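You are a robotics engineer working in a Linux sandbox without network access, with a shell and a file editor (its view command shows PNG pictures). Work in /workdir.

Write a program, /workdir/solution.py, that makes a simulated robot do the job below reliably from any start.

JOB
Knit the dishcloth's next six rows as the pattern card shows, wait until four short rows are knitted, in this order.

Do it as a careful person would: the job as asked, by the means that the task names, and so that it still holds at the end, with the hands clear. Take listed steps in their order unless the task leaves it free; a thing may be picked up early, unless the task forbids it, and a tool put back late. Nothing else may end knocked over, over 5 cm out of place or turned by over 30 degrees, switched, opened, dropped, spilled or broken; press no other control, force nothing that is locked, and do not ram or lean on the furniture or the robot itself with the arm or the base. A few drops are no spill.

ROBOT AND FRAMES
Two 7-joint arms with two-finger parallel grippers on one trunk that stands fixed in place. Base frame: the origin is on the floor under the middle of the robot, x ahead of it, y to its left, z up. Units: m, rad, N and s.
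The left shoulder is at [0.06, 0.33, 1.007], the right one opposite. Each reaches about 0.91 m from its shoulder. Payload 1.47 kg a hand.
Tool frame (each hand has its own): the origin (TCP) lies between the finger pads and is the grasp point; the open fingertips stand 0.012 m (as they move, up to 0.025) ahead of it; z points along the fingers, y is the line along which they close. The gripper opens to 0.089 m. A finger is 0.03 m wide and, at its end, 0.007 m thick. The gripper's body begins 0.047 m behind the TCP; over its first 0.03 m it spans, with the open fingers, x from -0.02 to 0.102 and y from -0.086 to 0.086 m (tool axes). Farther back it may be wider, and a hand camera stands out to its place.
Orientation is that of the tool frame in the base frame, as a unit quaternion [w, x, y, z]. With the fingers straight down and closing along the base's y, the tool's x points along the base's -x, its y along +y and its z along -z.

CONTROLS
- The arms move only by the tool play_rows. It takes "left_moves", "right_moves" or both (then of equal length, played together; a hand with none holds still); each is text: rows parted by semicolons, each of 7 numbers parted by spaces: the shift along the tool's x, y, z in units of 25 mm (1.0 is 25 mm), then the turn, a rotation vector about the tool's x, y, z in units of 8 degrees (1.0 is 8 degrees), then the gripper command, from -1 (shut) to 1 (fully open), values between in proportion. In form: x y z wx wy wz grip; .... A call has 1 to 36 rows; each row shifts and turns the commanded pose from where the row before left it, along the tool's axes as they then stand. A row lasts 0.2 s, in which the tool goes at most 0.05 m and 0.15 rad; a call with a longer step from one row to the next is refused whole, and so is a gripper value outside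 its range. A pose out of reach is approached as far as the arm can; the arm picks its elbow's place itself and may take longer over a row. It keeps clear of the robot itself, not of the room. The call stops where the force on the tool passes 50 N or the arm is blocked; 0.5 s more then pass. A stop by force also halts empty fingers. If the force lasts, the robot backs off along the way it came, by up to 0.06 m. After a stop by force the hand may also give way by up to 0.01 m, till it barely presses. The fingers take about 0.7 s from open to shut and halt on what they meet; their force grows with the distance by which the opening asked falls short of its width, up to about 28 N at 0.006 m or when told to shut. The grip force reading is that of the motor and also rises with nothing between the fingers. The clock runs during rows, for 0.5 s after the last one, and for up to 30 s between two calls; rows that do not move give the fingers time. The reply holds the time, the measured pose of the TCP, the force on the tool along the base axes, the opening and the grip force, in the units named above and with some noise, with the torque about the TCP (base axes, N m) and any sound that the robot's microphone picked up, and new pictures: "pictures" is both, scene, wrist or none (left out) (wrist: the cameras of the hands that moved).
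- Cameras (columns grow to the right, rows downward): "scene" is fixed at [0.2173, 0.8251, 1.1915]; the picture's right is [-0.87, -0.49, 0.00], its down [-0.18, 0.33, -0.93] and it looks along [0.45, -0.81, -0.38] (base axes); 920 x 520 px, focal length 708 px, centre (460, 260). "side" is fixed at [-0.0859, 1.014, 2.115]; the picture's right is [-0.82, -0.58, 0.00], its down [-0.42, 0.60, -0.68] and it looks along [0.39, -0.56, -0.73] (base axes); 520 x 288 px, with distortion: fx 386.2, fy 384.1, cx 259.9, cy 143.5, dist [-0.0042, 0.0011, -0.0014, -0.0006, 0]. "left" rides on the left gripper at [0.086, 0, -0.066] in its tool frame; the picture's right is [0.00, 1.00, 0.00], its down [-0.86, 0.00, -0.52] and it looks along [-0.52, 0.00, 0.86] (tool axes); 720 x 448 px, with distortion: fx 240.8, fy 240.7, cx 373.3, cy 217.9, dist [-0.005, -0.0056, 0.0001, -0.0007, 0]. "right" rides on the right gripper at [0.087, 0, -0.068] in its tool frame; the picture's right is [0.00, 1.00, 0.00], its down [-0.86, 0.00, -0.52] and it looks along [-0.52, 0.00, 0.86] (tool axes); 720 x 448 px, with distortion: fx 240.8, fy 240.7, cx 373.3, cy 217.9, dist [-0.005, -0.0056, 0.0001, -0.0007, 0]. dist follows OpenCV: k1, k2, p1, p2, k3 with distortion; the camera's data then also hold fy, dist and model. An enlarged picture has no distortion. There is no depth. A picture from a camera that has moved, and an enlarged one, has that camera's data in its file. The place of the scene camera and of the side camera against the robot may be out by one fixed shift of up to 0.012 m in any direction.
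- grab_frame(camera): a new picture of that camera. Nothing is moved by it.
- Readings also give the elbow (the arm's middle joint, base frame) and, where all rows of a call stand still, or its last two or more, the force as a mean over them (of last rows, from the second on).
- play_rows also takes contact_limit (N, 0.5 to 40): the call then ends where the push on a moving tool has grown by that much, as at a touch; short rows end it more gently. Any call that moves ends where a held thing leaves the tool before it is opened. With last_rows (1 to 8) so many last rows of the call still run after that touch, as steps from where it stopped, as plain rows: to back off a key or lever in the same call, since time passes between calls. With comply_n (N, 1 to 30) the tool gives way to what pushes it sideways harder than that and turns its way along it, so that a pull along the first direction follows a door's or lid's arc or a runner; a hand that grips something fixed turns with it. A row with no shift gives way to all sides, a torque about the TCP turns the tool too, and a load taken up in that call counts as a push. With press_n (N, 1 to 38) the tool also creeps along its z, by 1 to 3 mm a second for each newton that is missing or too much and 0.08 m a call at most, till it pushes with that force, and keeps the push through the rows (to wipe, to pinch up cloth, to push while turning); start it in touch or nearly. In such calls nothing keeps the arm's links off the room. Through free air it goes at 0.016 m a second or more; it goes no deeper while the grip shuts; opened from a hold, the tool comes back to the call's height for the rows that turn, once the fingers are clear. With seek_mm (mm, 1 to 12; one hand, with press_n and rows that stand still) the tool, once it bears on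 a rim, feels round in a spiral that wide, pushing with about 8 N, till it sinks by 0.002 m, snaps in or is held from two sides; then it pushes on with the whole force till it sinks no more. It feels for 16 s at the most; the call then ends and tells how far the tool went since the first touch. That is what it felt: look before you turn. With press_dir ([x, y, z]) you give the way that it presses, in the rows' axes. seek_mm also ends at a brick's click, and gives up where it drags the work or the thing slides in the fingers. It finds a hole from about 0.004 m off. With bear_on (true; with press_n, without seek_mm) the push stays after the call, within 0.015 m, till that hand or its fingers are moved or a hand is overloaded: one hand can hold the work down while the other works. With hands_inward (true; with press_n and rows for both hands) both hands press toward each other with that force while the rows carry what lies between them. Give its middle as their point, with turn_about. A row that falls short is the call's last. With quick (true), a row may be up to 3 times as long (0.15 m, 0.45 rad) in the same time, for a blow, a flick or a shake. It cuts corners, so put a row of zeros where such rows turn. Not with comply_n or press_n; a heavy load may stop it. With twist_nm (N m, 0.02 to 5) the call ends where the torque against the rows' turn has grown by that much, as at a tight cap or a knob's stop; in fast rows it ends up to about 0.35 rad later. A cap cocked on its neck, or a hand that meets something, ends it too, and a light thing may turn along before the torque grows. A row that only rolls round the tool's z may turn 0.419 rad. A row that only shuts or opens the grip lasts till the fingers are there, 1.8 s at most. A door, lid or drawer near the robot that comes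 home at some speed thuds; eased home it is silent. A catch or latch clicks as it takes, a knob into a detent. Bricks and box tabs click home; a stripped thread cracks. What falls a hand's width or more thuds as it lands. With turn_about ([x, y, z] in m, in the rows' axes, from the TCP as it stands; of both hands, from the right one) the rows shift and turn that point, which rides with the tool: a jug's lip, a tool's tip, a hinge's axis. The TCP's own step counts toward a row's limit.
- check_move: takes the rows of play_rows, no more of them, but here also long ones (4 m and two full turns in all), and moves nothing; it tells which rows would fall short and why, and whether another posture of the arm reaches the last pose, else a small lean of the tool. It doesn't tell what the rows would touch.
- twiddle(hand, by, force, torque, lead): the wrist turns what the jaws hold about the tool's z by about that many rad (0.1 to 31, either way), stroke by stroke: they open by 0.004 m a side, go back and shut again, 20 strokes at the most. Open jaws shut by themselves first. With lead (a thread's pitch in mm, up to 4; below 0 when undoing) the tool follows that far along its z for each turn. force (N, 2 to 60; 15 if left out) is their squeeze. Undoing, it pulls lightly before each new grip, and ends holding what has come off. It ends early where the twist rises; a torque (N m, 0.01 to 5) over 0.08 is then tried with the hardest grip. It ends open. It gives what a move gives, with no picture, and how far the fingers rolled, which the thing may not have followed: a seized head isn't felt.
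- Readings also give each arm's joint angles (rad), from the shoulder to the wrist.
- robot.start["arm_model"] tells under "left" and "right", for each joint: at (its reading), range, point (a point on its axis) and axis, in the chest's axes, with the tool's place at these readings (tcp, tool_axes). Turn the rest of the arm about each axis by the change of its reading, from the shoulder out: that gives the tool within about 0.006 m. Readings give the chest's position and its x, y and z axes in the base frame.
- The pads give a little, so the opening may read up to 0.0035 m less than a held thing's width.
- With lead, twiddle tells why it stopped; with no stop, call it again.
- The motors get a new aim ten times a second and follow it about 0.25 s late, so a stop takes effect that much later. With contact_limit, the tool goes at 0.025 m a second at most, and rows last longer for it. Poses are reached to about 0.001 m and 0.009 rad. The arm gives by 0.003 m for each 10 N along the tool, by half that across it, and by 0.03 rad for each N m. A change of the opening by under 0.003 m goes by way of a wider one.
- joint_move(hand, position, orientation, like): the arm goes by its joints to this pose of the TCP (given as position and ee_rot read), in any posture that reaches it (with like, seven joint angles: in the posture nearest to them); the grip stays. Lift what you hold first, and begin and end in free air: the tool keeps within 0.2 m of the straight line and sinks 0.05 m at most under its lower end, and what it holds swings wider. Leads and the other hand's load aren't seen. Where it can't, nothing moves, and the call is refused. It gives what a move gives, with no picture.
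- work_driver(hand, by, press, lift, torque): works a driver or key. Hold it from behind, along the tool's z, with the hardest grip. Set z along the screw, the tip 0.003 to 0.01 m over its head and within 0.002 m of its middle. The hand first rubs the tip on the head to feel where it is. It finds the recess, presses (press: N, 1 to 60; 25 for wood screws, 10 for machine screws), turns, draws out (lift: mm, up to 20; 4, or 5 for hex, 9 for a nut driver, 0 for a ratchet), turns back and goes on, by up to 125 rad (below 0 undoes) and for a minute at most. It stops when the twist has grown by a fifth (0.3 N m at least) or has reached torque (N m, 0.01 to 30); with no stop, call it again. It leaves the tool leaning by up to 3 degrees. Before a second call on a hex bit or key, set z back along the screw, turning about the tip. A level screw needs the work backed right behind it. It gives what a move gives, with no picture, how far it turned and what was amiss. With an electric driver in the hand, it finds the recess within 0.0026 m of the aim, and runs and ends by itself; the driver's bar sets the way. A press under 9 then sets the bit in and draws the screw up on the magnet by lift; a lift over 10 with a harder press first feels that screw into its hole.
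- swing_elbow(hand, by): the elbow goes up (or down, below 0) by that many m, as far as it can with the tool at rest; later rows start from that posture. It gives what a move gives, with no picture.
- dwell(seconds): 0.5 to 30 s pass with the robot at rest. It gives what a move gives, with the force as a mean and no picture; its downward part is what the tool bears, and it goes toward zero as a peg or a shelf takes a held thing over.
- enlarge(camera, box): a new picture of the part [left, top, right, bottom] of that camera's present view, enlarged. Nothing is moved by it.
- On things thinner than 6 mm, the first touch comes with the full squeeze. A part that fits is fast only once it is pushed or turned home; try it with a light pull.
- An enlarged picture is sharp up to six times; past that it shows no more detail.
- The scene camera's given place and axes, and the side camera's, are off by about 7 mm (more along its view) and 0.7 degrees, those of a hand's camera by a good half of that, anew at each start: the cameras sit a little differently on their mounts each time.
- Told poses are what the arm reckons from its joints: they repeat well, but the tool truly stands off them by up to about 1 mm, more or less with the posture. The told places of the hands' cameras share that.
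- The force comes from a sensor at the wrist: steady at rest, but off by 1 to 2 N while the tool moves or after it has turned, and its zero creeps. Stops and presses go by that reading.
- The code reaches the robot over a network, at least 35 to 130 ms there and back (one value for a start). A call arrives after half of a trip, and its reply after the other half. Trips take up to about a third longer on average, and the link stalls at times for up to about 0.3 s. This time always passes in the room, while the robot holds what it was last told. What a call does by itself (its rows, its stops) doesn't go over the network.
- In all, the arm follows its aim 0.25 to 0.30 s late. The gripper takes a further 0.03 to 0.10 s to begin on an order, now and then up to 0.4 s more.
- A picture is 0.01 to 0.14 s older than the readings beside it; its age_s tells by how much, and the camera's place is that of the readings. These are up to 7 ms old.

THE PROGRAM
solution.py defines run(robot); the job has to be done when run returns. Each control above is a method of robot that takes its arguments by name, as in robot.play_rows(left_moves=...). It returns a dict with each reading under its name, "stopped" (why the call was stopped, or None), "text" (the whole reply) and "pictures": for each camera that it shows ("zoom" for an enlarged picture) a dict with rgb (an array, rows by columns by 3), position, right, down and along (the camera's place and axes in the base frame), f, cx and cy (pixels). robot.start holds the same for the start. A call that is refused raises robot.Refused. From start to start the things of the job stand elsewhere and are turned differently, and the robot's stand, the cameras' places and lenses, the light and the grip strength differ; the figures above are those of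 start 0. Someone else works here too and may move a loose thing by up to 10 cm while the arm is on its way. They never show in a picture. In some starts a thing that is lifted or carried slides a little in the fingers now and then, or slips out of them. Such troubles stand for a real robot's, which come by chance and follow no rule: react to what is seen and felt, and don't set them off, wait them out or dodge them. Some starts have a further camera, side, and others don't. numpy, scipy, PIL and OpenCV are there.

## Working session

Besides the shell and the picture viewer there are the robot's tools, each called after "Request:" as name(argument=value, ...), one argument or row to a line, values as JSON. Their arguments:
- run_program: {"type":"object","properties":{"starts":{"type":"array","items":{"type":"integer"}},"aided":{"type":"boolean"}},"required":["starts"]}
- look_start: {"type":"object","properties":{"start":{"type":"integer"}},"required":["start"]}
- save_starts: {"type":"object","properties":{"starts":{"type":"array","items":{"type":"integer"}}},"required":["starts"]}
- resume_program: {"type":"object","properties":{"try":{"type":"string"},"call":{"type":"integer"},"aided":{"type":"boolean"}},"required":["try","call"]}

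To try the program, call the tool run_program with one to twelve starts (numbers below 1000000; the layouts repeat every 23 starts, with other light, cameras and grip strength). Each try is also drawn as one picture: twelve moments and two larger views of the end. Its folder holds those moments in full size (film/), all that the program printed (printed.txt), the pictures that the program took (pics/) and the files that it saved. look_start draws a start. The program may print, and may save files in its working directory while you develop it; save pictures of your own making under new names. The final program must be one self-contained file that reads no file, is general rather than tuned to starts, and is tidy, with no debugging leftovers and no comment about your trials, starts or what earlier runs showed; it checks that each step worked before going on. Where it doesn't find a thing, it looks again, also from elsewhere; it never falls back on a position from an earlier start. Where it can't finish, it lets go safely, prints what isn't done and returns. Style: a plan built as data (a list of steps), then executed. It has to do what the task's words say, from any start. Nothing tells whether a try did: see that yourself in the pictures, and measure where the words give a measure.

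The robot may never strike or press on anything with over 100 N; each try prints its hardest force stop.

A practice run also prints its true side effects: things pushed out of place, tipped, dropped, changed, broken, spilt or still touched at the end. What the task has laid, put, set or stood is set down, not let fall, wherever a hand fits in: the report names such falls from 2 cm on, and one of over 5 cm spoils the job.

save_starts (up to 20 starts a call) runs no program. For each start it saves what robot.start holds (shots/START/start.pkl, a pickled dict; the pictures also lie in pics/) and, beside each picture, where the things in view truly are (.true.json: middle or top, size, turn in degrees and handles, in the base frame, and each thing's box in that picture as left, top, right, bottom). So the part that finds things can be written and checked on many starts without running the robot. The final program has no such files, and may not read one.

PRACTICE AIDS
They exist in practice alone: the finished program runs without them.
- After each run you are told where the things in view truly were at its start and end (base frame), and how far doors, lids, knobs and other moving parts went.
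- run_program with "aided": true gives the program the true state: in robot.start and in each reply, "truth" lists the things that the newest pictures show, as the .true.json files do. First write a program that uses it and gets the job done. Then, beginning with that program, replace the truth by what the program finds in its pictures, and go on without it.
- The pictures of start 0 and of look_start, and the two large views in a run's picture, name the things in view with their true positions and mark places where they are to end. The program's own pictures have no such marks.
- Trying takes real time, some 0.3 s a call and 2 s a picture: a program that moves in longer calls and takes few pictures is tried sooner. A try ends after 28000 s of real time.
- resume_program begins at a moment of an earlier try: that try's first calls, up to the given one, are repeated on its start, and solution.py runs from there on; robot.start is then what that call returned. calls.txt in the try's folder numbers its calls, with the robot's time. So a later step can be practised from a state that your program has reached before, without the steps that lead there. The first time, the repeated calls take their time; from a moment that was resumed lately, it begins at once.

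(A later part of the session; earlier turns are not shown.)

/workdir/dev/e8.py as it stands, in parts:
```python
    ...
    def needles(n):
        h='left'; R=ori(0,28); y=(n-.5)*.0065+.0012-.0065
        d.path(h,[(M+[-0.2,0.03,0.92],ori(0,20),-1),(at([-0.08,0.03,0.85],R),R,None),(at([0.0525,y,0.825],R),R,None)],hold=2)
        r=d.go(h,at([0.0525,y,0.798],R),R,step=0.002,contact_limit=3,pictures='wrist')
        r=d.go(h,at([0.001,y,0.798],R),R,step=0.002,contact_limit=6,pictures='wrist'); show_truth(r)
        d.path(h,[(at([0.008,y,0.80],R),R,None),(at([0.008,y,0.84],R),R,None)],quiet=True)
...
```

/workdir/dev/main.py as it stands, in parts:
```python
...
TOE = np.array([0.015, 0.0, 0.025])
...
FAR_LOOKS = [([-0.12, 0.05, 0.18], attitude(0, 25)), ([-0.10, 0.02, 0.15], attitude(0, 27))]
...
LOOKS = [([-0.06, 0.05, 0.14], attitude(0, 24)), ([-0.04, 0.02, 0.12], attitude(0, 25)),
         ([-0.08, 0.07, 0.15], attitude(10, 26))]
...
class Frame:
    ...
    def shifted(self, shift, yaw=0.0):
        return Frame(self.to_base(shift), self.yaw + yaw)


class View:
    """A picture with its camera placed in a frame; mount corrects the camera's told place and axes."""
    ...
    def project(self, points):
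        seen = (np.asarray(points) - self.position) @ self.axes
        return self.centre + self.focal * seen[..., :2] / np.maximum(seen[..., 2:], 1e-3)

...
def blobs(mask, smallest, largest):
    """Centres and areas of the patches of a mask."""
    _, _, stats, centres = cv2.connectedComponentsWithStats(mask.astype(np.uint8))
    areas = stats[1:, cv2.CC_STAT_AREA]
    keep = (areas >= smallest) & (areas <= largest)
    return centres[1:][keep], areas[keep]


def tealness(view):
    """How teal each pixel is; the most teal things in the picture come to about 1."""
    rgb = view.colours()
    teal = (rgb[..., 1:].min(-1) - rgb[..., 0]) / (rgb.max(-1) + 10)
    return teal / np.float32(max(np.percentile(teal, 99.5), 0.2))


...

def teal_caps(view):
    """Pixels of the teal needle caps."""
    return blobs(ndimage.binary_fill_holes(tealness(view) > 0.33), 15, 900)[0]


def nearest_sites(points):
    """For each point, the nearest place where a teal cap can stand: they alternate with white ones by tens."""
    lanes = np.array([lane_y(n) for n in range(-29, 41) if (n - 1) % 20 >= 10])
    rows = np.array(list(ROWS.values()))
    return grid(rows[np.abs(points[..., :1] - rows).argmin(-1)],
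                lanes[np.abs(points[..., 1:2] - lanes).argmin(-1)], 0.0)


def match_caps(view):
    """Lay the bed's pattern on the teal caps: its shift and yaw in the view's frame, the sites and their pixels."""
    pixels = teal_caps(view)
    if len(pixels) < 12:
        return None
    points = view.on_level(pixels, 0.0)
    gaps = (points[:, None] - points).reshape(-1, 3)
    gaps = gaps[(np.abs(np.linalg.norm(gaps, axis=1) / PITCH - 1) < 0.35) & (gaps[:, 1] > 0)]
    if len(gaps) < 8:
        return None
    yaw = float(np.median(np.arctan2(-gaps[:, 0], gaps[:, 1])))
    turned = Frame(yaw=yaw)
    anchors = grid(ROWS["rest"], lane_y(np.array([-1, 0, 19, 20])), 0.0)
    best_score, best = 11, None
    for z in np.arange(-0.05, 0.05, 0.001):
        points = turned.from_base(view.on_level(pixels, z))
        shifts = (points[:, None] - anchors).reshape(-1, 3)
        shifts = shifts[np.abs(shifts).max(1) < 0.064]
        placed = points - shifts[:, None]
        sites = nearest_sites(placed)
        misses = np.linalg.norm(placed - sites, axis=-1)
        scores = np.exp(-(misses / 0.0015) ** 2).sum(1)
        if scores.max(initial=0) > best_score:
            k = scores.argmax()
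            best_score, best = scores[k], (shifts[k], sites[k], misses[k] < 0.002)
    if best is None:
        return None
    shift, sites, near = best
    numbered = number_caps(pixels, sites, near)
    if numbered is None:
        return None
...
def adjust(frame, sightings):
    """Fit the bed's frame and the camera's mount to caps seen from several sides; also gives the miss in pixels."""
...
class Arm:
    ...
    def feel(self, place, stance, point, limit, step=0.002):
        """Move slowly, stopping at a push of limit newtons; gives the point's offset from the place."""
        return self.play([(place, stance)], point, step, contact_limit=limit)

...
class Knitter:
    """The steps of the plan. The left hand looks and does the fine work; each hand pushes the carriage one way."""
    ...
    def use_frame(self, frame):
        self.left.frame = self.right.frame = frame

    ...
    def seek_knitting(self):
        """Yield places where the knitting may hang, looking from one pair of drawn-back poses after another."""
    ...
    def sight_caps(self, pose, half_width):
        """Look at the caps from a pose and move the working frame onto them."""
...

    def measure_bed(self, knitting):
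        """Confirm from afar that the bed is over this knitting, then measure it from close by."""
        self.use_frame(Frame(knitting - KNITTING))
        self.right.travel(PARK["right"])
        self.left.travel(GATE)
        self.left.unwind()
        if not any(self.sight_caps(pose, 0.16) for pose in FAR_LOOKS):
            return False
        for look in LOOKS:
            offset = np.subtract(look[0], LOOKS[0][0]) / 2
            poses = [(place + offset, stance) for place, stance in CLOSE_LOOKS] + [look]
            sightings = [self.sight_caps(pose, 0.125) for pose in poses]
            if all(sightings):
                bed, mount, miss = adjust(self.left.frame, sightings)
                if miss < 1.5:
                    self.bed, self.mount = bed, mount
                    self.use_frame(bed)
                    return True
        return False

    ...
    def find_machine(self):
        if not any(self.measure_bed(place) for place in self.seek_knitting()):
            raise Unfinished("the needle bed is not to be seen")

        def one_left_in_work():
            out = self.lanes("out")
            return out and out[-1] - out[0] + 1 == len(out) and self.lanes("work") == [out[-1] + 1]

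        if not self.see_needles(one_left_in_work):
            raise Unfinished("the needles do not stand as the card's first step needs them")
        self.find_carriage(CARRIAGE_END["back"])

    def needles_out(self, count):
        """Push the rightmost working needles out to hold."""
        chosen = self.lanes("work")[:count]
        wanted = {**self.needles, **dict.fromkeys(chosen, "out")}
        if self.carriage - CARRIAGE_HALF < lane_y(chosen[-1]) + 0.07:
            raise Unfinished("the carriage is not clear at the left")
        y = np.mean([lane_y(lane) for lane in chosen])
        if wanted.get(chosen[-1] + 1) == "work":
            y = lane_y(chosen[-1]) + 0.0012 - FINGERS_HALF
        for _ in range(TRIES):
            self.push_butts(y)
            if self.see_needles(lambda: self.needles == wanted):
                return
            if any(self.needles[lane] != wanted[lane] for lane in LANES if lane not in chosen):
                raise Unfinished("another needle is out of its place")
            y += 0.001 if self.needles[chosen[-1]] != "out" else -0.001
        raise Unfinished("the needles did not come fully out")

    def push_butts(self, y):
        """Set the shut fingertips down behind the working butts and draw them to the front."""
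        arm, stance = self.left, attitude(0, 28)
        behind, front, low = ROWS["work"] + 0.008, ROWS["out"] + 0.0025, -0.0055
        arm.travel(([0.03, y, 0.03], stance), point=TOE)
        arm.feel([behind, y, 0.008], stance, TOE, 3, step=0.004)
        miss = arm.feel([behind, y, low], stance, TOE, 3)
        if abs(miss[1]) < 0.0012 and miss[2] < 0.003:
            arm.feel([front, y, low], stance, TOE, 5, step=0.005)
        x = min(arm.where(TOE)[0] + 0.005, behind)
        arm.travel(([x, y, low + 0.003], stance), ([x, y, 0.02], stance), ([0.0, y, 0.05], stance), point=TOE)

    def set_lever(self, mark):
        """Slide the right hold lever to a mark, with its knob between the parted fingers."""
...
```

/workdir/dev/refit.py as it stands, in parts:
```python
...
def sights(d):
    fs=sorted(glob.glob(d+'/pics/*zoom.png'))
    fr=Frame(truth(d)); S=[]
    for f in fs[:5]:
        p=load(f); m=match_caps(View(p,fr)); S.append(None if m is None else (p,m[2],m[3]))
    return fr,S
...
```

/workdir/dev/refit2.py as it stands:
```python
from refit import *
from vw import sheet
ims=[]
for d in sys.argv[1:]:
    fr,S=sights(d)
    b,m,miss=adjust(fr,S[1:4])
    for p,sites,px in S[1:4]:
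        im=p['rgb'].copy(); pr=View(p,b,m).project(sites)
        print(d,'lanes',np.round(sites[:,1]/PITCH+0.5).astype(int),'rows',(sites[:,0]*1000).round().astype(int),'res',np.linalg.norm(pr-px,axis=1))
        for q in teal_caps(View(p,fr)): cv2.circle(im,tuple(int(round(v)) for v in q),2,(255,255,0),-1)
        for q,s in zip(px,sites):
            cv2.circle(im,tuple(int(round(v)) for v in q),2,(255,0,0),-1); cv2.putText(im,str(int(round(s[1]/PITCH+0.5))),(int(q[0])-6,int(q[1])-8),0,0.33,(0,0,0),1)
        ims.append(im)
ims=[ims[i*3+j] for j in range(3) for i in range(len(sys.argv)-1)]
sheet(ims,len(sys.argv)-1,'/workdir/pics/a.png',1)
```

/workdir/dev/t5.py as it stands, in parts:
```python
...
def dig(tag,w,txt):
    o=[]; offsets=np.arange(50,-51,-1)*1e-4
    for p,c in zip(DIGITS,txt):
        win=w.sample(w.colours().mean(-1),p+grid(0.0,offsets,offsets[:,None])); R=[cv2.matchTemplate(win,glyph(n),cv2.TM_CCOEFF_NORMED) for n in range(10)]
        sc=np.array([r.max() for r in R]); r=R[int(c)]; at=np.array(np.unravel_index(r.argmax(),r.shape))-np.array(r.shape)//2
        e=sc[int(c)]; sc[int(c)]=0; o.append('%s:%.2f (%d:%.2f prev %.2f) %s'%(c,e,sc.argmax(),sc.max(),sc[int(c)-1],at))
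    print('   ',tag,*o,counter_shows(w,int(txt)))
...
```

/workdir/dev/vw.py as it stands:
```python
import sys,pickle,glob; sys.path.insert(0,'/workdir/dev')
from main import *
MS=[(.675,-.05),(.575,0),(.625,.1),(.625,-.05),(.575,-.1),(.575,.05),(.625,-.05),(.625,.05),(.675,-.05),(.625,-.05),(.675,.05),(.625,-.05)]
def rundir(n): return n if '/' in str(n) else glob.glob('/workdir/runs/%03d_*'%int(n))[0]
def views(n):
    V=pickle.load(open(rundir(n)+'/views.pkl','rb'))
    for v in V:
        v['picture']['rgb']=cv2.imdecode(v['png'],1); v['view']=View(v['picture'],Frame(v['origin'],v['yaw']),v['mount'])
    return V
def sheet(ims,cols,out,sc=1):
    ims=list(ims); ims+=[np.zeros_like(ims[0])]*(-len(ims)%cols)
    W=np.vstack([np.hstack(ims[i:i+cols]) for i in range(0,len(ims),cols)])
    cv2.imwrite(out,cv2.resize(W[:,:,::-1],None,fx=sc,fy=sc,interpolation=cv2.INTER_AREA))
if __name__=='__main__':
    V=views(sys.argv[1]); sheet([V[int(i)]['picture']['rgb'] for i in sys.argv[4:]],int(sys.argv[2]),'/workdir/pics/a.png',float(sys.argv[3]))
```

```bash
cd /workdir/dev && grep -v "runs/01[6-9]\|runs/02[0-79]" fitruns.txt > f2 && mv f2 fitruns.txt && sed -i 's/tealness(view) > 0.33), 15, 900/tealness(view) > 0.4), 15, 900/' main.py && python refit2.py ../runs/031_start16 ../runs/030_start148; python refit.py ../runs/031_start22;  cat ../runs/031_start16/pics/01*zoom.json
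```

```text
../runs/031_start16 lanes [14 13 12 11 15 20 19 18 17 16  0 -1 -2 -3 -4 -5 -6 -7 -8 -9] rows [ 0  0  0  0 47 70 70 70 70 70 70 70 70 70 70 70 70 70 70 70] res [0.8 0.6 0.7 0.2 1.1 1.2 1.3 1.1 1.2 1.2 0.9 0.8 0.4 0.6 1.  0.1 0.4 0.7 0.7 1. ]
../runs/031_start16 lanes [-9 -8 -7 -6 -5 -4 -3 -2 -1  0 11 12 13 14 15 20] rows [70 70 70 70 70 70 70 70 70 70  0  0  0  0 47 70] res [1.2 1.3 0.9 0.7 0.8 0.3 0.2 0.1 0.2 0.4 2.1 1.3 1.6 1.  1.2 0.9]
../runs/031_start16 lanes [11 12 13 14 15 -5 -4 -3 -2 -1  0 16 17 18 19 20 -9 -8 -7 -6] rows [ 0  0  0  0 47 70 70 70 70 70 70 70 70 70 70 70 70 70 70 70] res [1.7 1.5 1.5 1.4 0.1 0.5 0.3 0.3 0.3 0.3 0.3 0.2 0.3 0.4 0.3 0.1 0.4 0.5 0.5 0.6]
../runs/030_start148 lanes [14 13 12 11 15 20 19 18 17 16  0 -1 -2 -3 -4 -5 -6 -7 -8 -9] rows [ 0  0  0  0 47 70 70 70 70 70 70 70 70 70 70 70 70 70 70 70] res [0.5 0.4 0.3 0.5 0.7 0.1 0.4 0.3 0.3 0.2 0.6 0.5 0.1 0.4 0.7 0.3 0.  0.  0.  0.2]
../runs/030_start148 lanes [-9 -8 -7 -6 -5 -4 -3 -2 -1  0 11 12 13 14 15 16 17 18 19 20] rows [70 70 70 70 70 70 70 70 70 70  0  0  0  0 47 70 70 70 70 70] res [0.2 0.5 0.2 0.  0.4 0.2 0.1 0.1 0.2 0.2 0.9 0.5 0.2 0.3 0.8 0.2 0.3 0.5 0.4 0.4]
../runs/030_start148 lanes [11 12 13 14 15 16 17 18 19 20 -9 -8 -7 -6 -5 -4 -3 -2 -1  0] rows [ 0  0  0  0 47 70 70 70 70 70 70 70 70 70 70 70 70 70 70 70] res [1.  0.9 0.6 0.6 0.3 0.1 0.2 0.5 0.1 0.1 0.1 0.3 0.3 0.4 0.5 0.4 0.2 0.2 0.4 0.1]
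../runs/031_start22 err at L15 [ 0.5  0.2 -0.3] yaw -0.19 [ 4.7 -0.9 -7.1 -0.7  7.8 -0.9] 0.25 [22, 20, 20, 20, 20]
{"position": [0.3463, 0.0816, 1.0203], "right": [-0.0013, 1.0, 0.0027], "down": [0.5543, -0.0015, 0.8323], "along": [0.8323, 0.0026, -0.5543], "f": 745.4, "cx": 394.8, "cy": 283.6, "age_s": 0.11}{"position": [0.4714, 0.0682, 0.8931], "right": [-0.1968, 0.9116, 0.3609], "down": [0.5548, -0.2, 0.8076], "along": [0.8084, 0.3591, -0.4664], "f": 448.8, "cx": 496.4, "cy": 212.4, "age_s": 0.136}{"position": [0.5152, 0.041, 0.9329], "right": [-0.6849, 0.6025, -0.4098], "down": [0.2286, 0.7117, 0.6643], "along": [0.6919, 0.3612, -0.6252], "f": 458.6, "cx": 327.2, "cy": 327.8, "age_s": 0.119}{"position": [0.409, 0.0973, 0.9741], "right": [-0.0154, 0.9999, 0.004], "down": [0.5731, 0.0056, 0.8194], "along": [0.8193, 0.0149, -0.5732], "f": 748.8, "cx": 405.9, "cy": 285.5, "age_s": 0.122}{"position": [0.4091, 0.0973, 0.9741], "right": [-0.0156, 0.9999, 0.0039], "down": [0.5732, 0.0058, 0.8194], "along": [0.8193, 0.015, -0.5732], "f": 786.4, "cx": 406.4, "cy": 304.9, "age_s": 0.122}
```

View /workdir/pics/a.png

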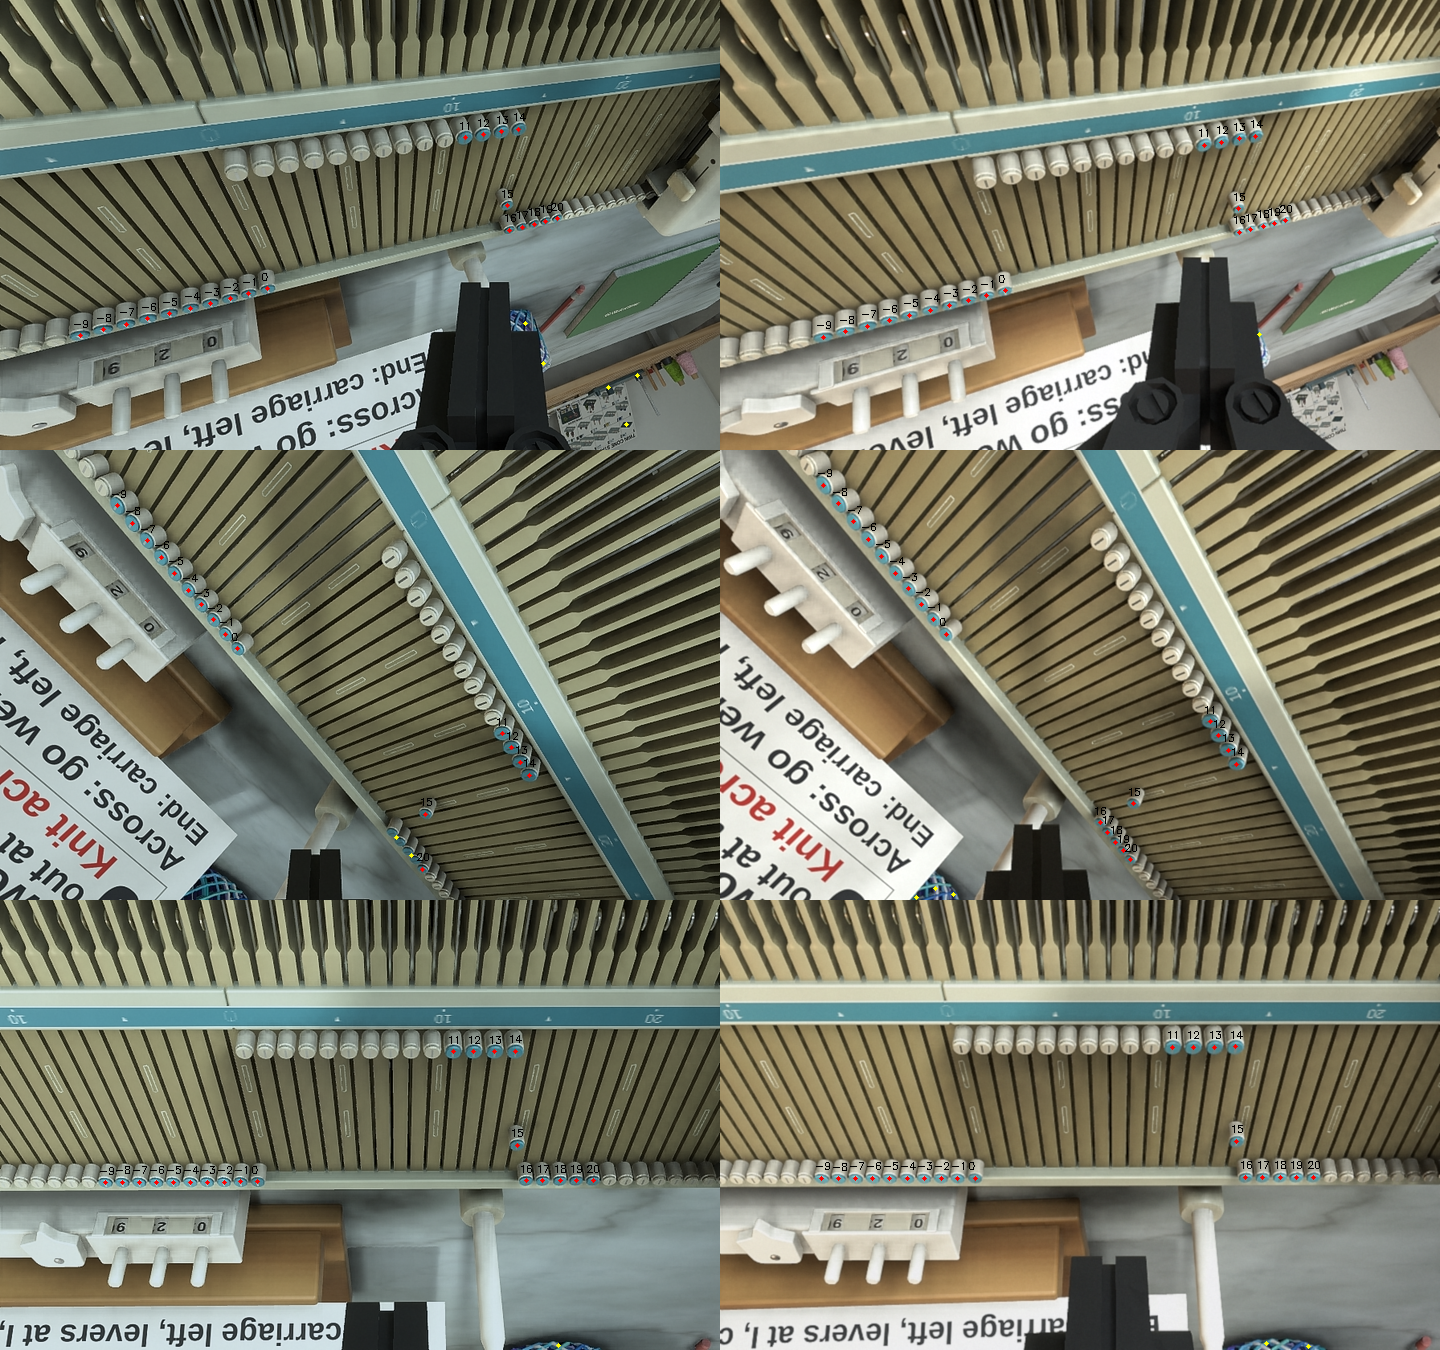

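```bash
cd /workdir/dev && python - <<'E'
s=open('main.py').read()
s=s.replace('''    def measure_bed(self, knitting):
        """Confirm from afar that the bed is over this knitting, then measure it from close by."""
''','''    def confirm_bed(self, knitting):
        """See from afar whether the bed is over this knitting."""
''')
s=s.replace('''        if not any(self.sight_caps(pose, 0.16) for pose in FAR_LOOKS):
            return False
        for look in LOOKS:
''','''        return any(self.sight_caps(pose, 0.16) for pose in FAR_LOOKS)

    def measure_bed(self):
        """Measure the bed from three sides close by; tells whether the three agree."""
        for look in LOOKS:
''')
s=s.replace("if miss < 1.5:","if miss < 1.0:")
s=s.replace("if not any(self.measure_bed(place) for place in self.seek_knitting()):","if not any(self.confirm_bed(place) and self.measure_bed() for place in self.seek_knitting()):")
s=s.replace('''            self.push_butts(y)
            if self.see''','''            drawn = self.push_butts(y)
            if self.see''')
s=s.replace('''            y += 0.001 if self.needles[chosen[-1]] != "out" else -0.001
''','''            if drawn:
                y += 0.001 if self.needles[chosen[-1]] != "out" else -0.001
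            elif not self.measure_bed():
                break
''')
s=s.replace('''        """Set the shut fingertips down behind the working butts and draw them to the front."""''','''        """Set the shut fingertips behind the working butts and, if they get down, draw them to the front."""''')
s=s.replace('''        if abs(miss[1]) < 0.0012 and miss[2] < 0.003:
            arm.feel([front''','''        down = abs(miss[1]) < 0.0012 and miss[2] < 0.003
        if down:
            arm.feel([front''')
s=s.replace('''([0.0, y, 0.05], stance), point=TOE)
''','''([0.0, y, 0.05], stance), point=TOE)
        return down
''')
open('main.py','w').write(s)
E
diff main_v2.py main.py
cat > stress.py <<'E'
from refit import *
import main, main_v2
from multiprocessing import Pool
cv2.setNumThreads(1)
def one(d):
    rng=np.random.default_rng(abs(hash(d))%1000)
    fr,S=sights(d); b,m,_=adjust(fr,S[1:4]); out=np.zeros((2,4,3),int)
    for i,(p,sites,px) in enumerate(S[:4]):
        for t in range(6):
            q=dict(p); im=cv2.GaussianBlur(p['rgb'].astype(np.float32),(0,0),rng.uniform(0.1,0.8))*rng.uniform(0.75,1.2)*rng.uniform(0.95,1.05,3)+rng.normal(0,rng.uniform(0,5),p['rgb'].shape)
            q['rgb']=np.clip(im,0,255).astype(np.uint8)
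            f=b.shifted(rng.normal(0,0.007,3),rng.normal(0,0.01)); mm=m+np.r_[rng.normal(0,1,3)*[.002,.002,.005],rng.normal(0,0.006,3)]
            for j,M in enumerate((main_v2,main)):
                r=M.match_caps(View(q,f,mm))
                if r is None: out[j,i,1]+=1; continue
                e=np.median(np.linalg.norm(View(p,b,m).project(r[2])-r[3],axis=1))
                out[j,i,0 if e<4 else 2]+=1
    return out
D=['/workdir/'+l.strip() for l in open('/workdir/dev/fitruns.txt')]
with Pool(2) as P: R=P.map(one,D)
print('old / new; rows far, close1, close2, look; columns right, none, wrong'); print(sum(R))
for d,r in zip(D,R):
    if r[1,:,1:].any(): print(d,r[1].tolist())
E
time OMP_NUM_THREADS=1 python stress.py
```

```text
175c175
<     return blobs(ndimage.binary_fill_holes(tealness(view) > 0.33), 15, 900)[0]
---
>     return blobs(ndimage.binary_fill_holes(tealness(view) > 0.4), 15, 900)[0]
187c187
<     """Tell which teal cap is which: the shift and yaw of the bed in the view's frame, the sites and their pixels."""
---
>     """Lay the bed's pattern on the teal caps: its shift and yaw in the view's frame, the sites and their pixels."""
199c199
<     best_score, best = 0, None
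---
>     best_score, best = 11, None
210,212c210,232
<             near = misses[k] < 0.002
<             best_score, best = scores[k], (turned.to_base(shifts[k]), yaw, sites[k][near], pixels[near])
<     return best if best_score > 11 else None
---
>             best_score, best = scores[k], (shifts[k], sites[k], misses[k] < 0.002)
>     if best is None:
>         return None
>     shift, sites, near = best
>     numbered = number_caps(pixels, sites, near)
>     if numbered is None:
>         return None
>     slide, sites, near = numbered
>     return turned.to_base(shift - slide), yaw, sites[near], pixels[near]
> 
> 
> def number_caps(pixels, sites, near):
>     """Slide a match by whole lanes till the ends of the teal tens fit, if one slide fits best."""
>     flatten = cv2.findHomography(pixels[near], sites[near, :2] * 1000)[0]
>     if flatten is None:
>         return None
>     points = grid(*cv2.perspectiveTransform(pixels[None], flatten)[0].T / 1000, 0.0)
>     slides = grid(0.0, np.arange(-3, 4) * PITCH, 0.0)
>     placed = points + slides[:, None]
>     sites = nearest_sites(placed)
>     near = np.linalg.norm(placed - sites, axis=-1) < 0.001
>     second, best = np.argsort(near.sum(1))[-2:]
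>     return (slides[best], sites[best], near[best]) if near[best].sum() > max(near[second].sum(), 11) else None
392,393c412,413
<     def measure_bed(self, knitting):
<         """Confirm from afar that the bed is over this knitting, then measure it from close by."""
---
>     def confirm_bed(self, knitting):
>         """See from afar whether the bed is over this knitting."""
398,399c418,421
<         if not any(self.sight_caps(pose, 0.16) for pose in FAR_LOOKS):
<             return False
---
>         return any(self.sight_caps(pose, 0.16) for pose in FAR_LOOKS)
> 
>     def measure_bed(self):
>         """Measure the bed from three sides close by; tells whether the three agree."""
406c428
<                 if miss < 1.5:
---
>                 if miss < 1.0:
450c472
<         if not any(self.measure_bed(place) for place in self.seek_knitting()):
---
>         if not any(self.confirm_bed(place) and self.measure_bed() for place in self.seek_knitting()):
471c493
<             self.push_butts(y)
---
>             drawn = self.push_butts(y)
476c498,501
<             y += 0.001 if self.needles[chosen[-1]] != "out" else -0.001
---
>             if drawn:
>                 y += 0.001 if self.needles[chosen[-1]] != "out" else -0.001
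>             elif not self.measure_bed():
>                 break
480c505
<         """Set the shut fingertips down behind the working butts and draw them to the front."""
---
>         """Set the shut fingertips behind the working butts and, if they get down, draw them to the front."""
486c511,512
<         if abs(miss[1]) < 0.0012 and miss[2] < 0.003:
---
>         down = abs(miss[1]) < 0.0012 and miss[2] < 0.003
>         if down:
489a516
>         return down
old / new; rows far, close1, close2, look; columns right, none, wrong
[[[215   1   0]
  [214   2   0]
  [216   0   0]
  [215   1   0]]

 [[215   1   0]
  [211   5   0]
  [216   0   0]
  [216   0   0]]]
/workdir/runs/014_start33 [[6, 0, 0], [4, 2, 0], [6, 0, 0], [6, 0, 0]]
/workdir/runs/028_start93 [[6, 0, 0], [5, 1, 0], [6, 0, 0], [6, 0, 0]]
/workdir/runs/030_start139 [[6, 0, 0], [5, 1, 0], [6, 0, 0], [6, 0, 0]]
/workdir/runs/031_start16 [[5, 1, 0], [6, 0, 0], [6, 0, 0], [6, 0, 0]]
/workdir/runs/031_start20 [[6, 0, 0], [5, 1, 0], [6, 0, 0], [6, 0, 0]]
real	0m57.833s
user	1m42.573s
sys	0m0.753s
```

```bash
cd /workdir/dev && python - <<'E'
s=open('main.py').read()
old=s[s.index('def teal_caps(view):'):s.index('def nearest_sites')]
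s=s.replace(old,'')
s=s.replace('''def match_caps(view):
    """Lay the bed's pattern on the teal caps: its shift and yaw in the view's frame, the sites and their pixels."""
    pixels = teal_caps(view)
''','''def match_caps(view):
    """Tell which teal cap is which: the shift and yaw of the bed in the view's frame, the sites and their pixels."""
    teal = tealness(view)
    matches = [lay_pattern(view, blobs(ndimage.binary_fill_holes(teal > level), 15, 900)[0])
               for level in (0.33, 0.4, 0.27, 0.5)]
    return max(filter(None, matches), key=lambda match: len(match[-1]), default=None)


def lay_pattern(view, pixels):
    """Match the bed's pattern to these patches, over heights and shifts, or give None."""
''')
open('main.py','w').write(s)
t=open('stress.py').read()
t=t.replace("mm=m+np.r_[rng.normal(0,1,3)*[.002,.002,.005],rng.normal(0,0.006,3)]","mm=np.r_[rng.normal(0,1,3)*[.002,.002,.005],rng.normal(0,0.015,3)]").replace("range(6)","range(10)").replace("uniform(0.95,1.05,3)","uniform(0.93,1.07,3)")
open('stress.py','w').write(t)
E
OMP_NUM_THREADS=1 python refit3.py "[None]" v; time OMP_NUM_THREADS=1 python stress.py
```

```text
None 36 none [0 0 0 0] <19 [0 0 1 0] mean [ 0.4  0.1 -0.2] sd 0.58 0.53 0.77 max [2.6 1.3 2.7] miss med 0.26 max 0.61
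    ('/workdir/runs/028_start94', [23, 20, 20, 20], array([-0.1,  0.5, -2.7]), np.float64(0.31669584912540283))
    ('/workdir/runs/028_start99', [23, 20, 20, 20], array([ 2.6,  0.1, -0.2]), np.float64(0.28140612565042206))
    ('/workdir/runs/031_start16', [25, 20, 18, 20], array([ 1. ,  1.3, -1.3]), np.float64(0.6078580691117842))
    ('/workdir/runs/031_start21', [24, 20, 20, 20], array([ 0.3, -0.2,  2.3]), np.float64(0.2817140763186521))
old / new; rows far, close1, close2, look; columns right, none, wrong
[[[343   5  12]
  [324  26  10]
  [356   4   0]
  [359   1   0]]

 [[349   9   2]
  [314  46   0]
  [349  11   0]
  [359   1   0]]]
/workdir/runs/014_start24 [[10, 0, 0], [8, 2, 0], [10, 0, 0], [10, 0, 0]]
/workdir/runs/014_start33 [[8, 2, 0], [7, 3, 0], [9, 1, 0], [10, 0, 0]]
/workdir/runs/014_start4 [[10, 0, 0], [9, 1, 0], [10, 0, 0], [10, 0, 0]]
/workdir/runs/028_start100 [[8, 2, 0], [9, 1, 0], [10, 0, 0], [10, 0, 0]]
/workdir/runs/028_start102 [[10, 0, 0], [10, 0, 0], [9, 1, 0], [10, 0, 0]]
/workdir/runs/028_start92 [[10, 0, 0], [8, 2, 0], [10, 0, 0], [10, 0, 0]]
/workdir/runs/028_start94 [[9, 0, 1], [9, 1, 0], [9, 1, 0], [10, 0, 0]]
/workdir/runs/028_start96 [[9, 1, 0], [8, 2, 0], [9, 1, 0], [10, 0, 0]]
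/workdir/runs/028_start97 [[9, 1, 0], [7, 3, 0], [9, 1, 0], [10, 0, 0]]
/workdir/runs/028_start99 [[10, 0, 0], [9, 1, 0], [9, 1, 0], [10, 0, 0]]
/workdir/runs/030_start100 [[10, 0, 0], [9, 1, 0], [9, 1, 0], [10, 0, 0]]
/workdir/runs/030_start138 [[10, 0, 0], [9, 1, 0], [10, 0, 0], [10, 0, 0]]
/workdir/runs/030_start139 [[10, 0, 0], [8, 2, 0], [10, 0, 0], [10, 0, 0]]
/workdir/runs/030_start140 [[10, 0, 0], [8, 2, 0], [10, 0, 0], [10, 0, 0]]
/workdir/runs/030_start141 [[10, 0, 0], [9, 1, 0], [10, 0, 0], [10, 0, 0]]
/workdir/runs/030_start142 [[10, 0, 0], [8, 2, 0], [10, 0, 0], [10, 0, 0]]
/workdir/runs/030_start143 [[9, 1, 0], [10, 0, 0], [10, 0, 0], [10, 0, 0]]
/workdir/runs/030_start144 [[10, 0, 0], [9, 1, 0], [10, 0, 0], [10, 0, 0]]
/workdir/runs/030_start145 [[10, 0, 0], [8, 2, 0], [10, 0, 0], [10, 0, 0]]
/workdir/runs/030_start147 [[10, 0, 0], [6, 4, 0], [10, 0, 0], [10, 0, 0]]
/workdir/runs/031_start14 [[10, 0, 0], [9, 1, 0], [8, 2, 0], [10, 0, 0]]
/workdir/runs/031_start15 [[9, 1, 0], [8, 2, 0], [10, 0, 0], [10, 0, 0]]
/workdir/runs/031_start17 [[10, 0, 0], [9, 1, 0], [8, 2, 0], [10, 0, 0]]
/workdir/runs/031_start19 [[9, 1, 0], [9, 1, 0], [10, 0, 0], [10, 0, 0]]
/workdir/runs/031_start20 [[9, 0, 1], [9, 1, 0], [10, 0, 0], [10, 0, 0]]
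/workdir/runs/031_start21 [[10, 0, 0], [6, 4, 0], [10, 0, 0], [10, 0, 0]]
/workdir/runs/031_start22 [[10, 0, 0], [7, 3, 0], [10, 0, 0], [9, 1, 0]]
/workdir/runs/032_start22 [[10, 0, 0], [9, 1, 0], [10, 0, 0], [10, 0, 0]]
real	2m22.273s
user	4m17.152s
sys	0m1.271s
```

```bash
cd /workdir/dev && python - <<'E'
s=open('main.py').read()
s=s.replace('''        misses = np.linalg.norm(placed - sites, axis=-1)
        scores = np.exp(-(misses / 0.0015) ** 2).sum(1)
''','''        misses = np.linalg.norm((placed - sites)[..., :2] / [0.004, 0.0015], axis=-1)
        scores = np.exp(-misses ** 2).sum(1)
''').replace("misses[k] < 0.002)","misses[k] < 1.6)").replace("best_score, best = 11, None","best_score, best = 9, None")
open('main.py','w').write(s)
E
sed -i 's/abs(hash(d))%1000/sum(map(ord,d))*7+int(d.split("start")[-1])/' stress.py
OMP_NUM_THREADS=1 python refit3.py "[None]" v; time OMP_NUM_THREADS=1 python stress.py
```

```text
None 36 none [0 0 0 0] <19 [0 0 1 0] mean [ 0.4  0.1 -0.2] sd 0.58 0.53 0.77 max [2.6 1.3 2.7] miss med 0.26 max 0.61
    ('/workdir/runs/028_start94', [23, 20, 20, 20], array([-0.1,  0.5, -2.7]), np.float64(0.31669584912540283))
    ('/workdir/runs/028_start99', [23, 20, 20, 20], array([ 2.6,  0.1, -0.2]), np.float64(0.28140612565042206))
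    ('/workdir/runs/031_start16', [25, 20, 18, 20], array([ 1. ,  1.3, -1.3]), np.float64(0.6078580691117842))
    ('/workdir/runs/031_start21', [24, 20, 20, 20], array([ 0.3, -0.2,  2.3]), np.float64(0.2817140763186521))
old / new; rows far, close1, close2, look; columns right, none, wrong
[[[342   8  10]
  [332  28   0]
  [356   4   0]
  [359   1   0]]

 [[357   0   3]
  [360   0   0]
  [360   0   0]
  [360   0   0]]]
/workdir/runs/028_start102 [[9, 0, 1], [10, 0, 0], [10, 0, 0], [10, 0, 0]]
/workdir/runs/031_start14 [[9, 0, 1], [10, 0, 0], [10, 0, 0], [10, 0, 0]]
/workdir/runs/031_start19 [[9, 0, 1], [10, 0, 0], [10, 0, 0], [10, 0, 0]]
real	2m30.804s
user	4m29.938s
sys	0m1.364s
```

```bash
cd /workdir && cat dev/main.py dev/hooks.py > solution.py && cat >> solution.py <<'E'
_no=Knitter.needles_out
SH=[[0.008,0,-0.004],[-0.006,0,0.0],[0.004,0,-0.008]]
def no(s,count):
    s.bed=s.bed.shifted(SH.pop(0)); s.use_frame(s.bed); _no(s,count=count)
Knitter.needles_out=no
E
cat runs/031_start12/printed.txt; cat dev/x13.py; cat dev/hooks2.py; cat dev/mon.py; ls runs/031_start12/film
```

```text
Something was heard to fall.
Rows 30 to 35 are knitted.
_play=Arm.play
def play(s,poses,point,step,**o):
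    m=_play(s,poses,point,step,**o)
    if 'thud' in s.reply['text']: tr(s.reply,'THUD %s'%np.round(np.array(poses[-1][0])*1000))
    return m
Arm.play=play
def setup(robot):
    M=np.array([t for t in robot.start['truth'] if t['name']=='knitting machine'][0]['centre']); M[2]=0; ORG[:]=M
    k=Knitter(robot); k.bed=Frame(M+[-0.0025,0.0,0.8035],0); k.use_frame(k.bed); k.carriage=0.276
    k.find_carriage=lambda near:None
    k.right.travel(PARK['right']); k.left.travel(GATE); k.left.unwind(); k.left.travel(LOOKS[0])
    return k,M
def look(k,M,tag):
    d=Dev(k.robot); d.st.update(k.right.reply)
    d.path('right',[(M+[-0.215,-0.2,0.92],ori(0,30),-1),(M+[-0.175,-0.09,0.76],ori(30,50),-1)],hold=2,quiet=True)
    tr(d.zoom_at('right',M+[-0.066,0.006,0.698],0.05),tag)
    k.right.reply=d.path('right',[(M+[-0.215,-0.2,0.92],ori(0,30),-1)],hold=2,quiet=True)
    k.right.travel(PARK['right'])
def one_pass(k,goal,step):
    arm=k.left if goal<k.carriage else k.right; side=arm.side
    stance=attitude(65*side,15,-15*side); corner=TOE-[0,side*FINGERS_HALF,0]; y0=k.carriage+side*0.112
    arm.travel(PARK[arm.hand]); arm.travel(([WALL_X,y0,0.12],stance),point=corner); arm.unwind(); arm.travel(([WALL_X,y0,WALL_Z],stance),point=corner)
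    tr(arm.reply,'before')
    arm.feel([WALL_X,y0-side*0.025,WALL_Z],stance,corner,30,step=0.016)
    t=time.time(); arm.play([([WALL_X,goal+side*CARRIAGE_HALF,WALL_Z],stance)],corner,step)
    tr(arm.reply,'pass real %.0f %s %s'%(time.time()-t,arm.reply['stopped'],[x['now'] for x in arm.reply['truth'] if x['name']=='carriage']))
    arm.travel(([WALL_X,goal+side*0.11,WALL_Z],stance),([WALL_X,goal+side*0.11,0.06],stance),point=corner); arm.travel(([FREE_X,goal+side*0.16,FREE_Z],PARK[arm.hand][1]),PARK[arm.hand])
    k.carriage=goal; tr(arm.reply,'after')
def run(robot):
    k,M=setup(robot); k.push_butts(lane_y(15)); k.set_lever('II'); k.left.travel(LOOKS[0],GATE)
    for i in range(2):
        one_pass(k,-0.23,0.02); one_pass(k,0.278,0.02); look(k,M,'LOOK%d'%i)
    k.left.travel(GATE,([-0.10,0.06,0.07],attitude(0,22))); k.view([-0.06,0.05,-0.02],0.075); k.left.travel(GATE)


# ---- development hooks (not part of the final program)
import os, pickle, time
np.set_printoptions(precision=1, suppress=True, linewidth=200)
LOG=[]
def log(*a):
    LOG.append(' '.join(str(x) for x in a)); open('log.txt','w').write('\n'.join(LOG)+'\n')
TR={}
def upd(r):
    for t in r.get('truth') or []: TR[t['name']]=t
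_play=Arm.play
def play(s,poses,point,step,**o):
    m=_play(s,poses,point,step,**o); r=s.reply
    log('  ',s.hand[0],'t=%.1f'%r['time'],'feel' if o else 'go  ',np.array(poses[-1][0])*1000,'miss',m*1000,'F',s.reading('contact_force'),'q',s.reading('joint angles'),'ez %.2f'%s.reading('elbow')[2],(r['stopped'] or '')[:60],[l for l in r['text'].split('\n') if 'heard' in l] or '')
    return m
Arm.play=play
_re=Arm.unwind
def re_(s):
    z=s.reading('elbow'); p=s.where(); _re(s)
    if abs(s.reading('elbow')-z).max()>0: log('   unwind',s.hand,z*1000,s.reading('elbow')*1000,'tool moved',(s.where()-p)*1000,s.reading('joint angles'),s.reply['time'])
Arm.unwind=re_
VIEWS=[]
_view=Knitter.view
def view(s,place,hw):
    v=_view(s,place,hw); VIEWS.append(dict(place=list(place),hw=hw,picture={k:x for k,x in v.picture.items() if k!='rgb'},origin=s.left.frame.origin,yaw=s.left.frame.yaw,mount=s.mount,step=STEP[0],png=cv2.imencode('.png',np.asarray(v.picture['rgb']))[1]))
    pickle.dump(VIEWS,open('views.pkl','wb')); return v
Knitter.view=view
def wrap(name,show):
    f=globals()[name]
    def g(*a,**k):
        r=f(*a,**k); log(name,'view',len(VIEWS)-1,None if r is None else show(r)); return r
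    globals()[name]=g
wrap('knitting_places',lambda r:[p*1000 for p in r])
wrap('match_caps',lambda r:(r[0]*1000,round(np.degrees(r[1]),2),len(r[2])))
wrap('adjust',lambda r:(r[0].origin*1000,round(np.degrees(r[0].yaw),2),r[1]*1000,round(r[2],2)))
wrap('read_needles',lambda r:''.join(x[0] for x in r.values()))
wrap('read_carriage',lambda r:round(r*1000,1))
if 'read_counter' in globals(): wrap('read_counter',lambda r:r)
STEP=[0]
for a in {p[1] for p in PLAN}:
    def mk(a,f):
        def g(s,**k):
            STEP[0]+=1; t=time.time(); log('STEP',a,k); f(s,**k); log('   real %.0f s'%(time.time()-t))
        return g
    setattr(Knitter,a,mk(a,getattr(Knitter,a)))

_knit=Knitter.knit
def knit(s,way,row):
    _knit(s,way=way,row=row)
    if row==35:
        s.left.travel(([-0.10,0.06,0.07],attitude(0,22))); s.view([-0.06,0.05,-0.02],0.075); s.left.travel(LOOKS[0])
Knitter.knit=knit

_clear=Knitter.clear_hands
def clear(s):
    _clear(s)
    M=s.bed.origin*[1,1,0]+[0.0025,0,0]; ORG[:]=M
    d=Dev(s.robot); d.st.update(s.right.reply)
    d.path('right',[(M+[-0.215,-0.2,0.92],ori(0,30),-1),(M+[-0.175,-0.09,0.76],ori(30,50),-1)],hold=2,quiet=True)
    r=d.zoom_at('right',M+[-0.066,0.006,0.698],0.05); T={t['name']:t for t in r.get('truth') or []}
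    if 'yarn clip' in T: log('CLIP',(T['yarn clip']['centre']-M)*1000,T['yarn clip'].get('yaw'),T['yarn clip'].get('tilt'),T.get('orange clip jaw',{}).get('now'))
    s.right.reply=d.path('right',[(M+[-0.215,-0.2,0.92],ori(0,30),-1)],hold=2,quiet=True)
    s.right.travel(PARK['right'])
Knitter.clear_hands=clear
ORG=np.zeros(3)

import time
ORG=np.zeros(3); OUT=[]; T0=[time.time(),0]
def tr(r,tag=''):
    T={t['name']:t for t in r.get('truth') or []}
    s='%s t=%.1f '%(tag,r.get('time',0))
    for n in ('yarn clip','cast-on comb',"comb's hanging weight"):
        if n in T: s+='| %s %s %s '%(','.join(str(int(round(v*1000))) for v in T[n]['centre']-ORG),T[n].get('yaw',''),T[n].get('tilt',''))
    if 'orange clip jaw' in T: s+='| jaw %s %s'%(T['orange clip jaw']['now'],T['orange clip jaw']['axis'])
    s+=' %s'%([l for l in r['text'].split('\n') if 'heard' in l] or '')
    OUT.append(s); open('log.txt','w').write('\n'.join(OUT)+'\n')
00_0s.png
01_15s.png
02_34s.png
03_58s.png
04_80s.png
05_98s.png
06_115s.png
07_137s.png
08_166s.png
09_220s.png
10_260s.png
11_302s.png
```

View /workdir/runs/031_start12/film.png

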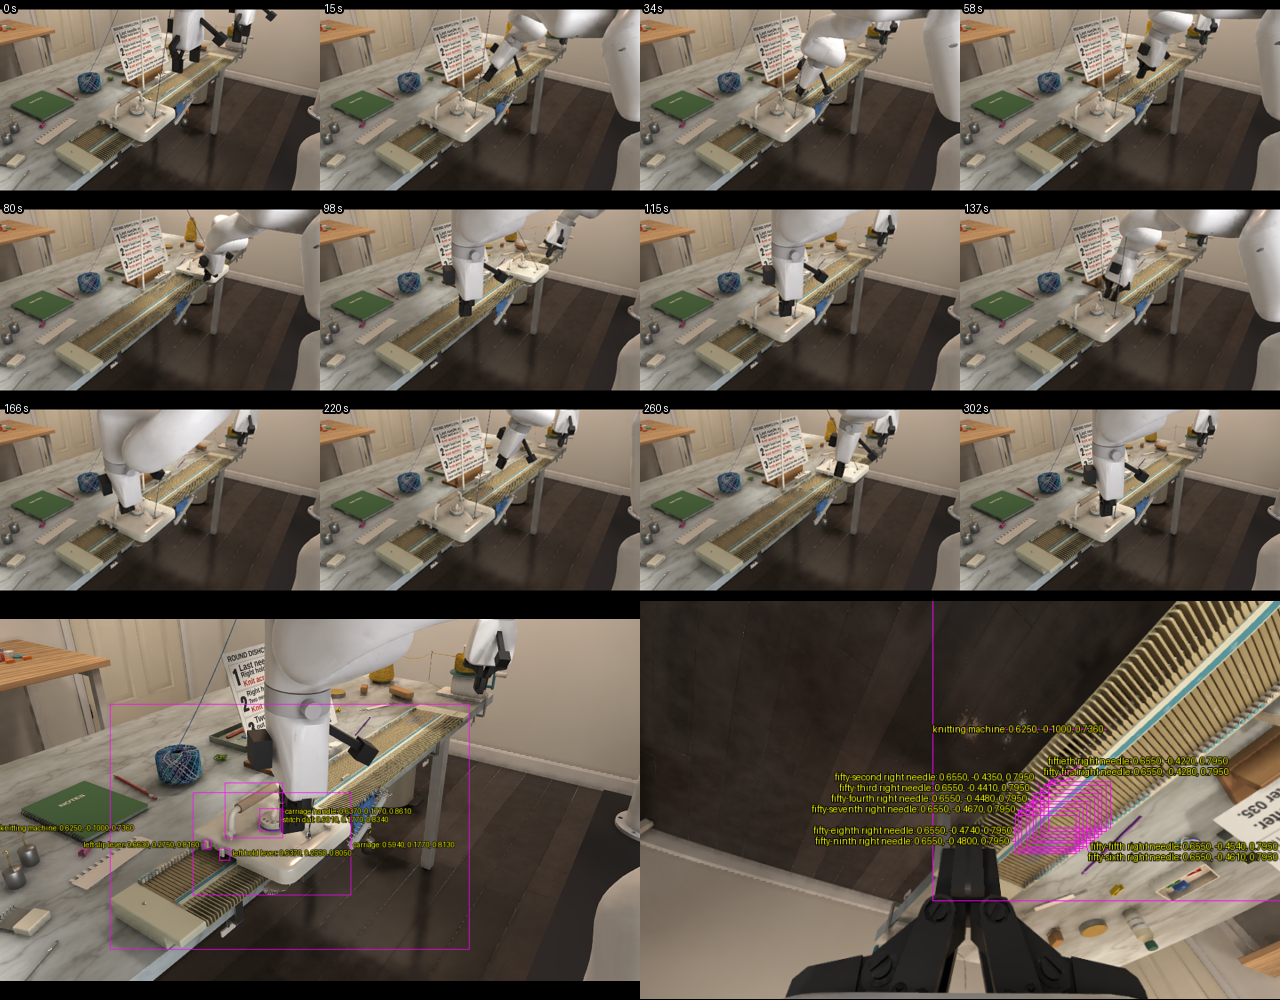

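Request:
run_program(
  starts=[22],
  aided=true,
)

```text
start 22: the program ran to its end; ended at 44 s after 31 calls; force stops 0; side effects: none; picture: runs/033_start22/film.png
truly, at the start (base frame, m): knitting machine middle [0.625, 0.0, 0.736], turned -90.0 degrees; stitch dial middle [0.601, 0.276, 0.834], turned to 120.0 degrees (shut 0.0, open 240.0); carriage handle middle [0.637, 0.276, 0.861], turned to 0.0 degrees (shut 0.0, open 80.0); carriage middle [0.594, 0.276, 0.813], slid to -0.276 (shut -0.44, open 0.44); fourteenth left needle middle [0.586, 0.088, 0.795], slid to 0.0695 (shut 0.0, open 0.07); thirteenth left needle middle [0.586, 0.081, 0.795], slid to 0.0695 (shut 0.0, open 0.07); twelfth left needle middle [0.586, 0.075, 0.795], slid to 0.0695 (shut 0.0, open 0.07); right hold lever middle [0.637, 0.197, 0.805], slid to 0.0 (shut 0.0, open 0.013); eleventh left needle middle [0.586, 0.068, 0.795], slid to 0.0695 (shut 0.0, open 0.07); tenth left needle middle [0.586, 0.062, 0.795], slid to 0.0695 (shut 0.0, open 0.07); ninth left needle middle [0.586, 0.055, 0.795], slid to 0.0695 (shut 0.0, open 0.07); eighth left needle middle [0.586, 0.049, 0.795], slid to 0.0695 (shut 0.0, open 0.07); right slip lever middle [0.663, 0.177, 0.816], slid to 0.0 (shut 0.0, open 0.013); seventh left needle middle [0.586, 0.042, 0.795], slid to 0.0695 (shut 0.0, open 0.07); sixth left needle middle [0.586, 0.036, 0.795], slid to 0.0695 (shut 0.0, open 0.07); fifth left needle middle [0.586, 0.029, 0.795], slid to 0.0695 (shut 0.0, open 0.07)
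truly, at the end (base frame, m): knitting machine middle [0.625, 0.0, 0.736], turned -90.0 degrees; stitch dial middle [0.601, 0.276, 0.834], turned to 120.0 degrees (shut 0.0, open 240.0); carriage middle [0.594, 0.276, 0.813], slid to -0.276 (shut -0.44, open 0.44); left hold lever middle [0.637, 0.354, 0.805], slid to 0.0 (shut 0.0, open 0.013); carriage handle middle [0.637, 0.276, 0.861], turned to 0.0 degrees (shut 0.0, open 80.0); left slip lever middle [0.663, 0.374, 0.816], slid to 0.0 (shut 0.0, open 0.013); sixty-first left needle middle [0.656, 0.393, 0.795], slid to 0.0 (shut 0.0, open 0.07); sixtieth left needle middle [0.656, 0.387, 0.795], slid to 0.0 (shut 0.0, open 0.07); sixty-second left needle middle [0.656, 0.4, 0.795], slid to 0.0 (shut 0.0, open 0.07); fifty-ninth left needle middle [0.656, 0.38, 0.795], slid to 0.0 (shut 0.0, open 0.07); sixty-third left needle middle [0.656, 0.406, 0.795], slid to 0.0 (shut 0.0, open 0.07); sixty-fourth left needle middle [0.656, 0.413, 0.795], slid to 0.0 (shut 0.0, open 0.07); sixty-fifth left needle middle [0.656, 0.419, 0.795], slid to 0.0 (shut 0.0, open 0.07); fifty-fourth right needle middle [0.655, -0.348, 0.795], slid to 0.0 (shut 0.0, open 0.07); fifty-fifth right needle middle [0.655, -0.354, 0.795], slid to 0.0 (shut 0.0, open 0.07); fifty-third right needle middle [0.655, -0.341, 0.795], slid to 0.0 (shut 0.0, open 0.07)
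truly, parts that move: stitch dial turns from 0 (shut) to 240 (open) degrees: 120 at the start, 120 to 120 on the way, 120 at the end; carriage handle turns from 0 (shut) to 80 (open) degrees: 0 at the start, 0 to 0 on the way, 0 at the end; carriage slides from -440 (shut) to 440 (open) mm: -276 at the start, -276 to -276 on the way, -276 at the end; fourteenth left needle slides from 0 (shut) to 70 (open) mm: 69.5 at the start, 69.5 to 69.5 on the way, 69.5 at the end; thirteenth left needle slides from 0 (shut) to 70 (open) mm: 69.5 at the start, 69.5 to 69.5 on the way, 69.5 at the end; twelfth left needle slides from 0 (shut) to 70 (open) mm: 69.5 at the start, 69.5 to 69.5 on the way, 69.5 at the end; right hold lever slides from 0 (shut) to 13 (open) mm: 0 at the start, 0 to 0 on the way, 0 at the end; eleventh left needle slides from 0 (shut) to 70 (open) mm: 69.5 at the start, 69.5 to 69.5 on the way, 69.5 at the end
Stopped at 'last needle out': another needle is out of its place.
Not done: last needle out; right hold lever to II; knit across, row 30; knit back, row 31; right hold lever to I; two needles out at the right; knit across, short row 32; knit back, short row 33; two more needles out at the right; knit across, short row 34; knit back, short row 35; hands clear
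```

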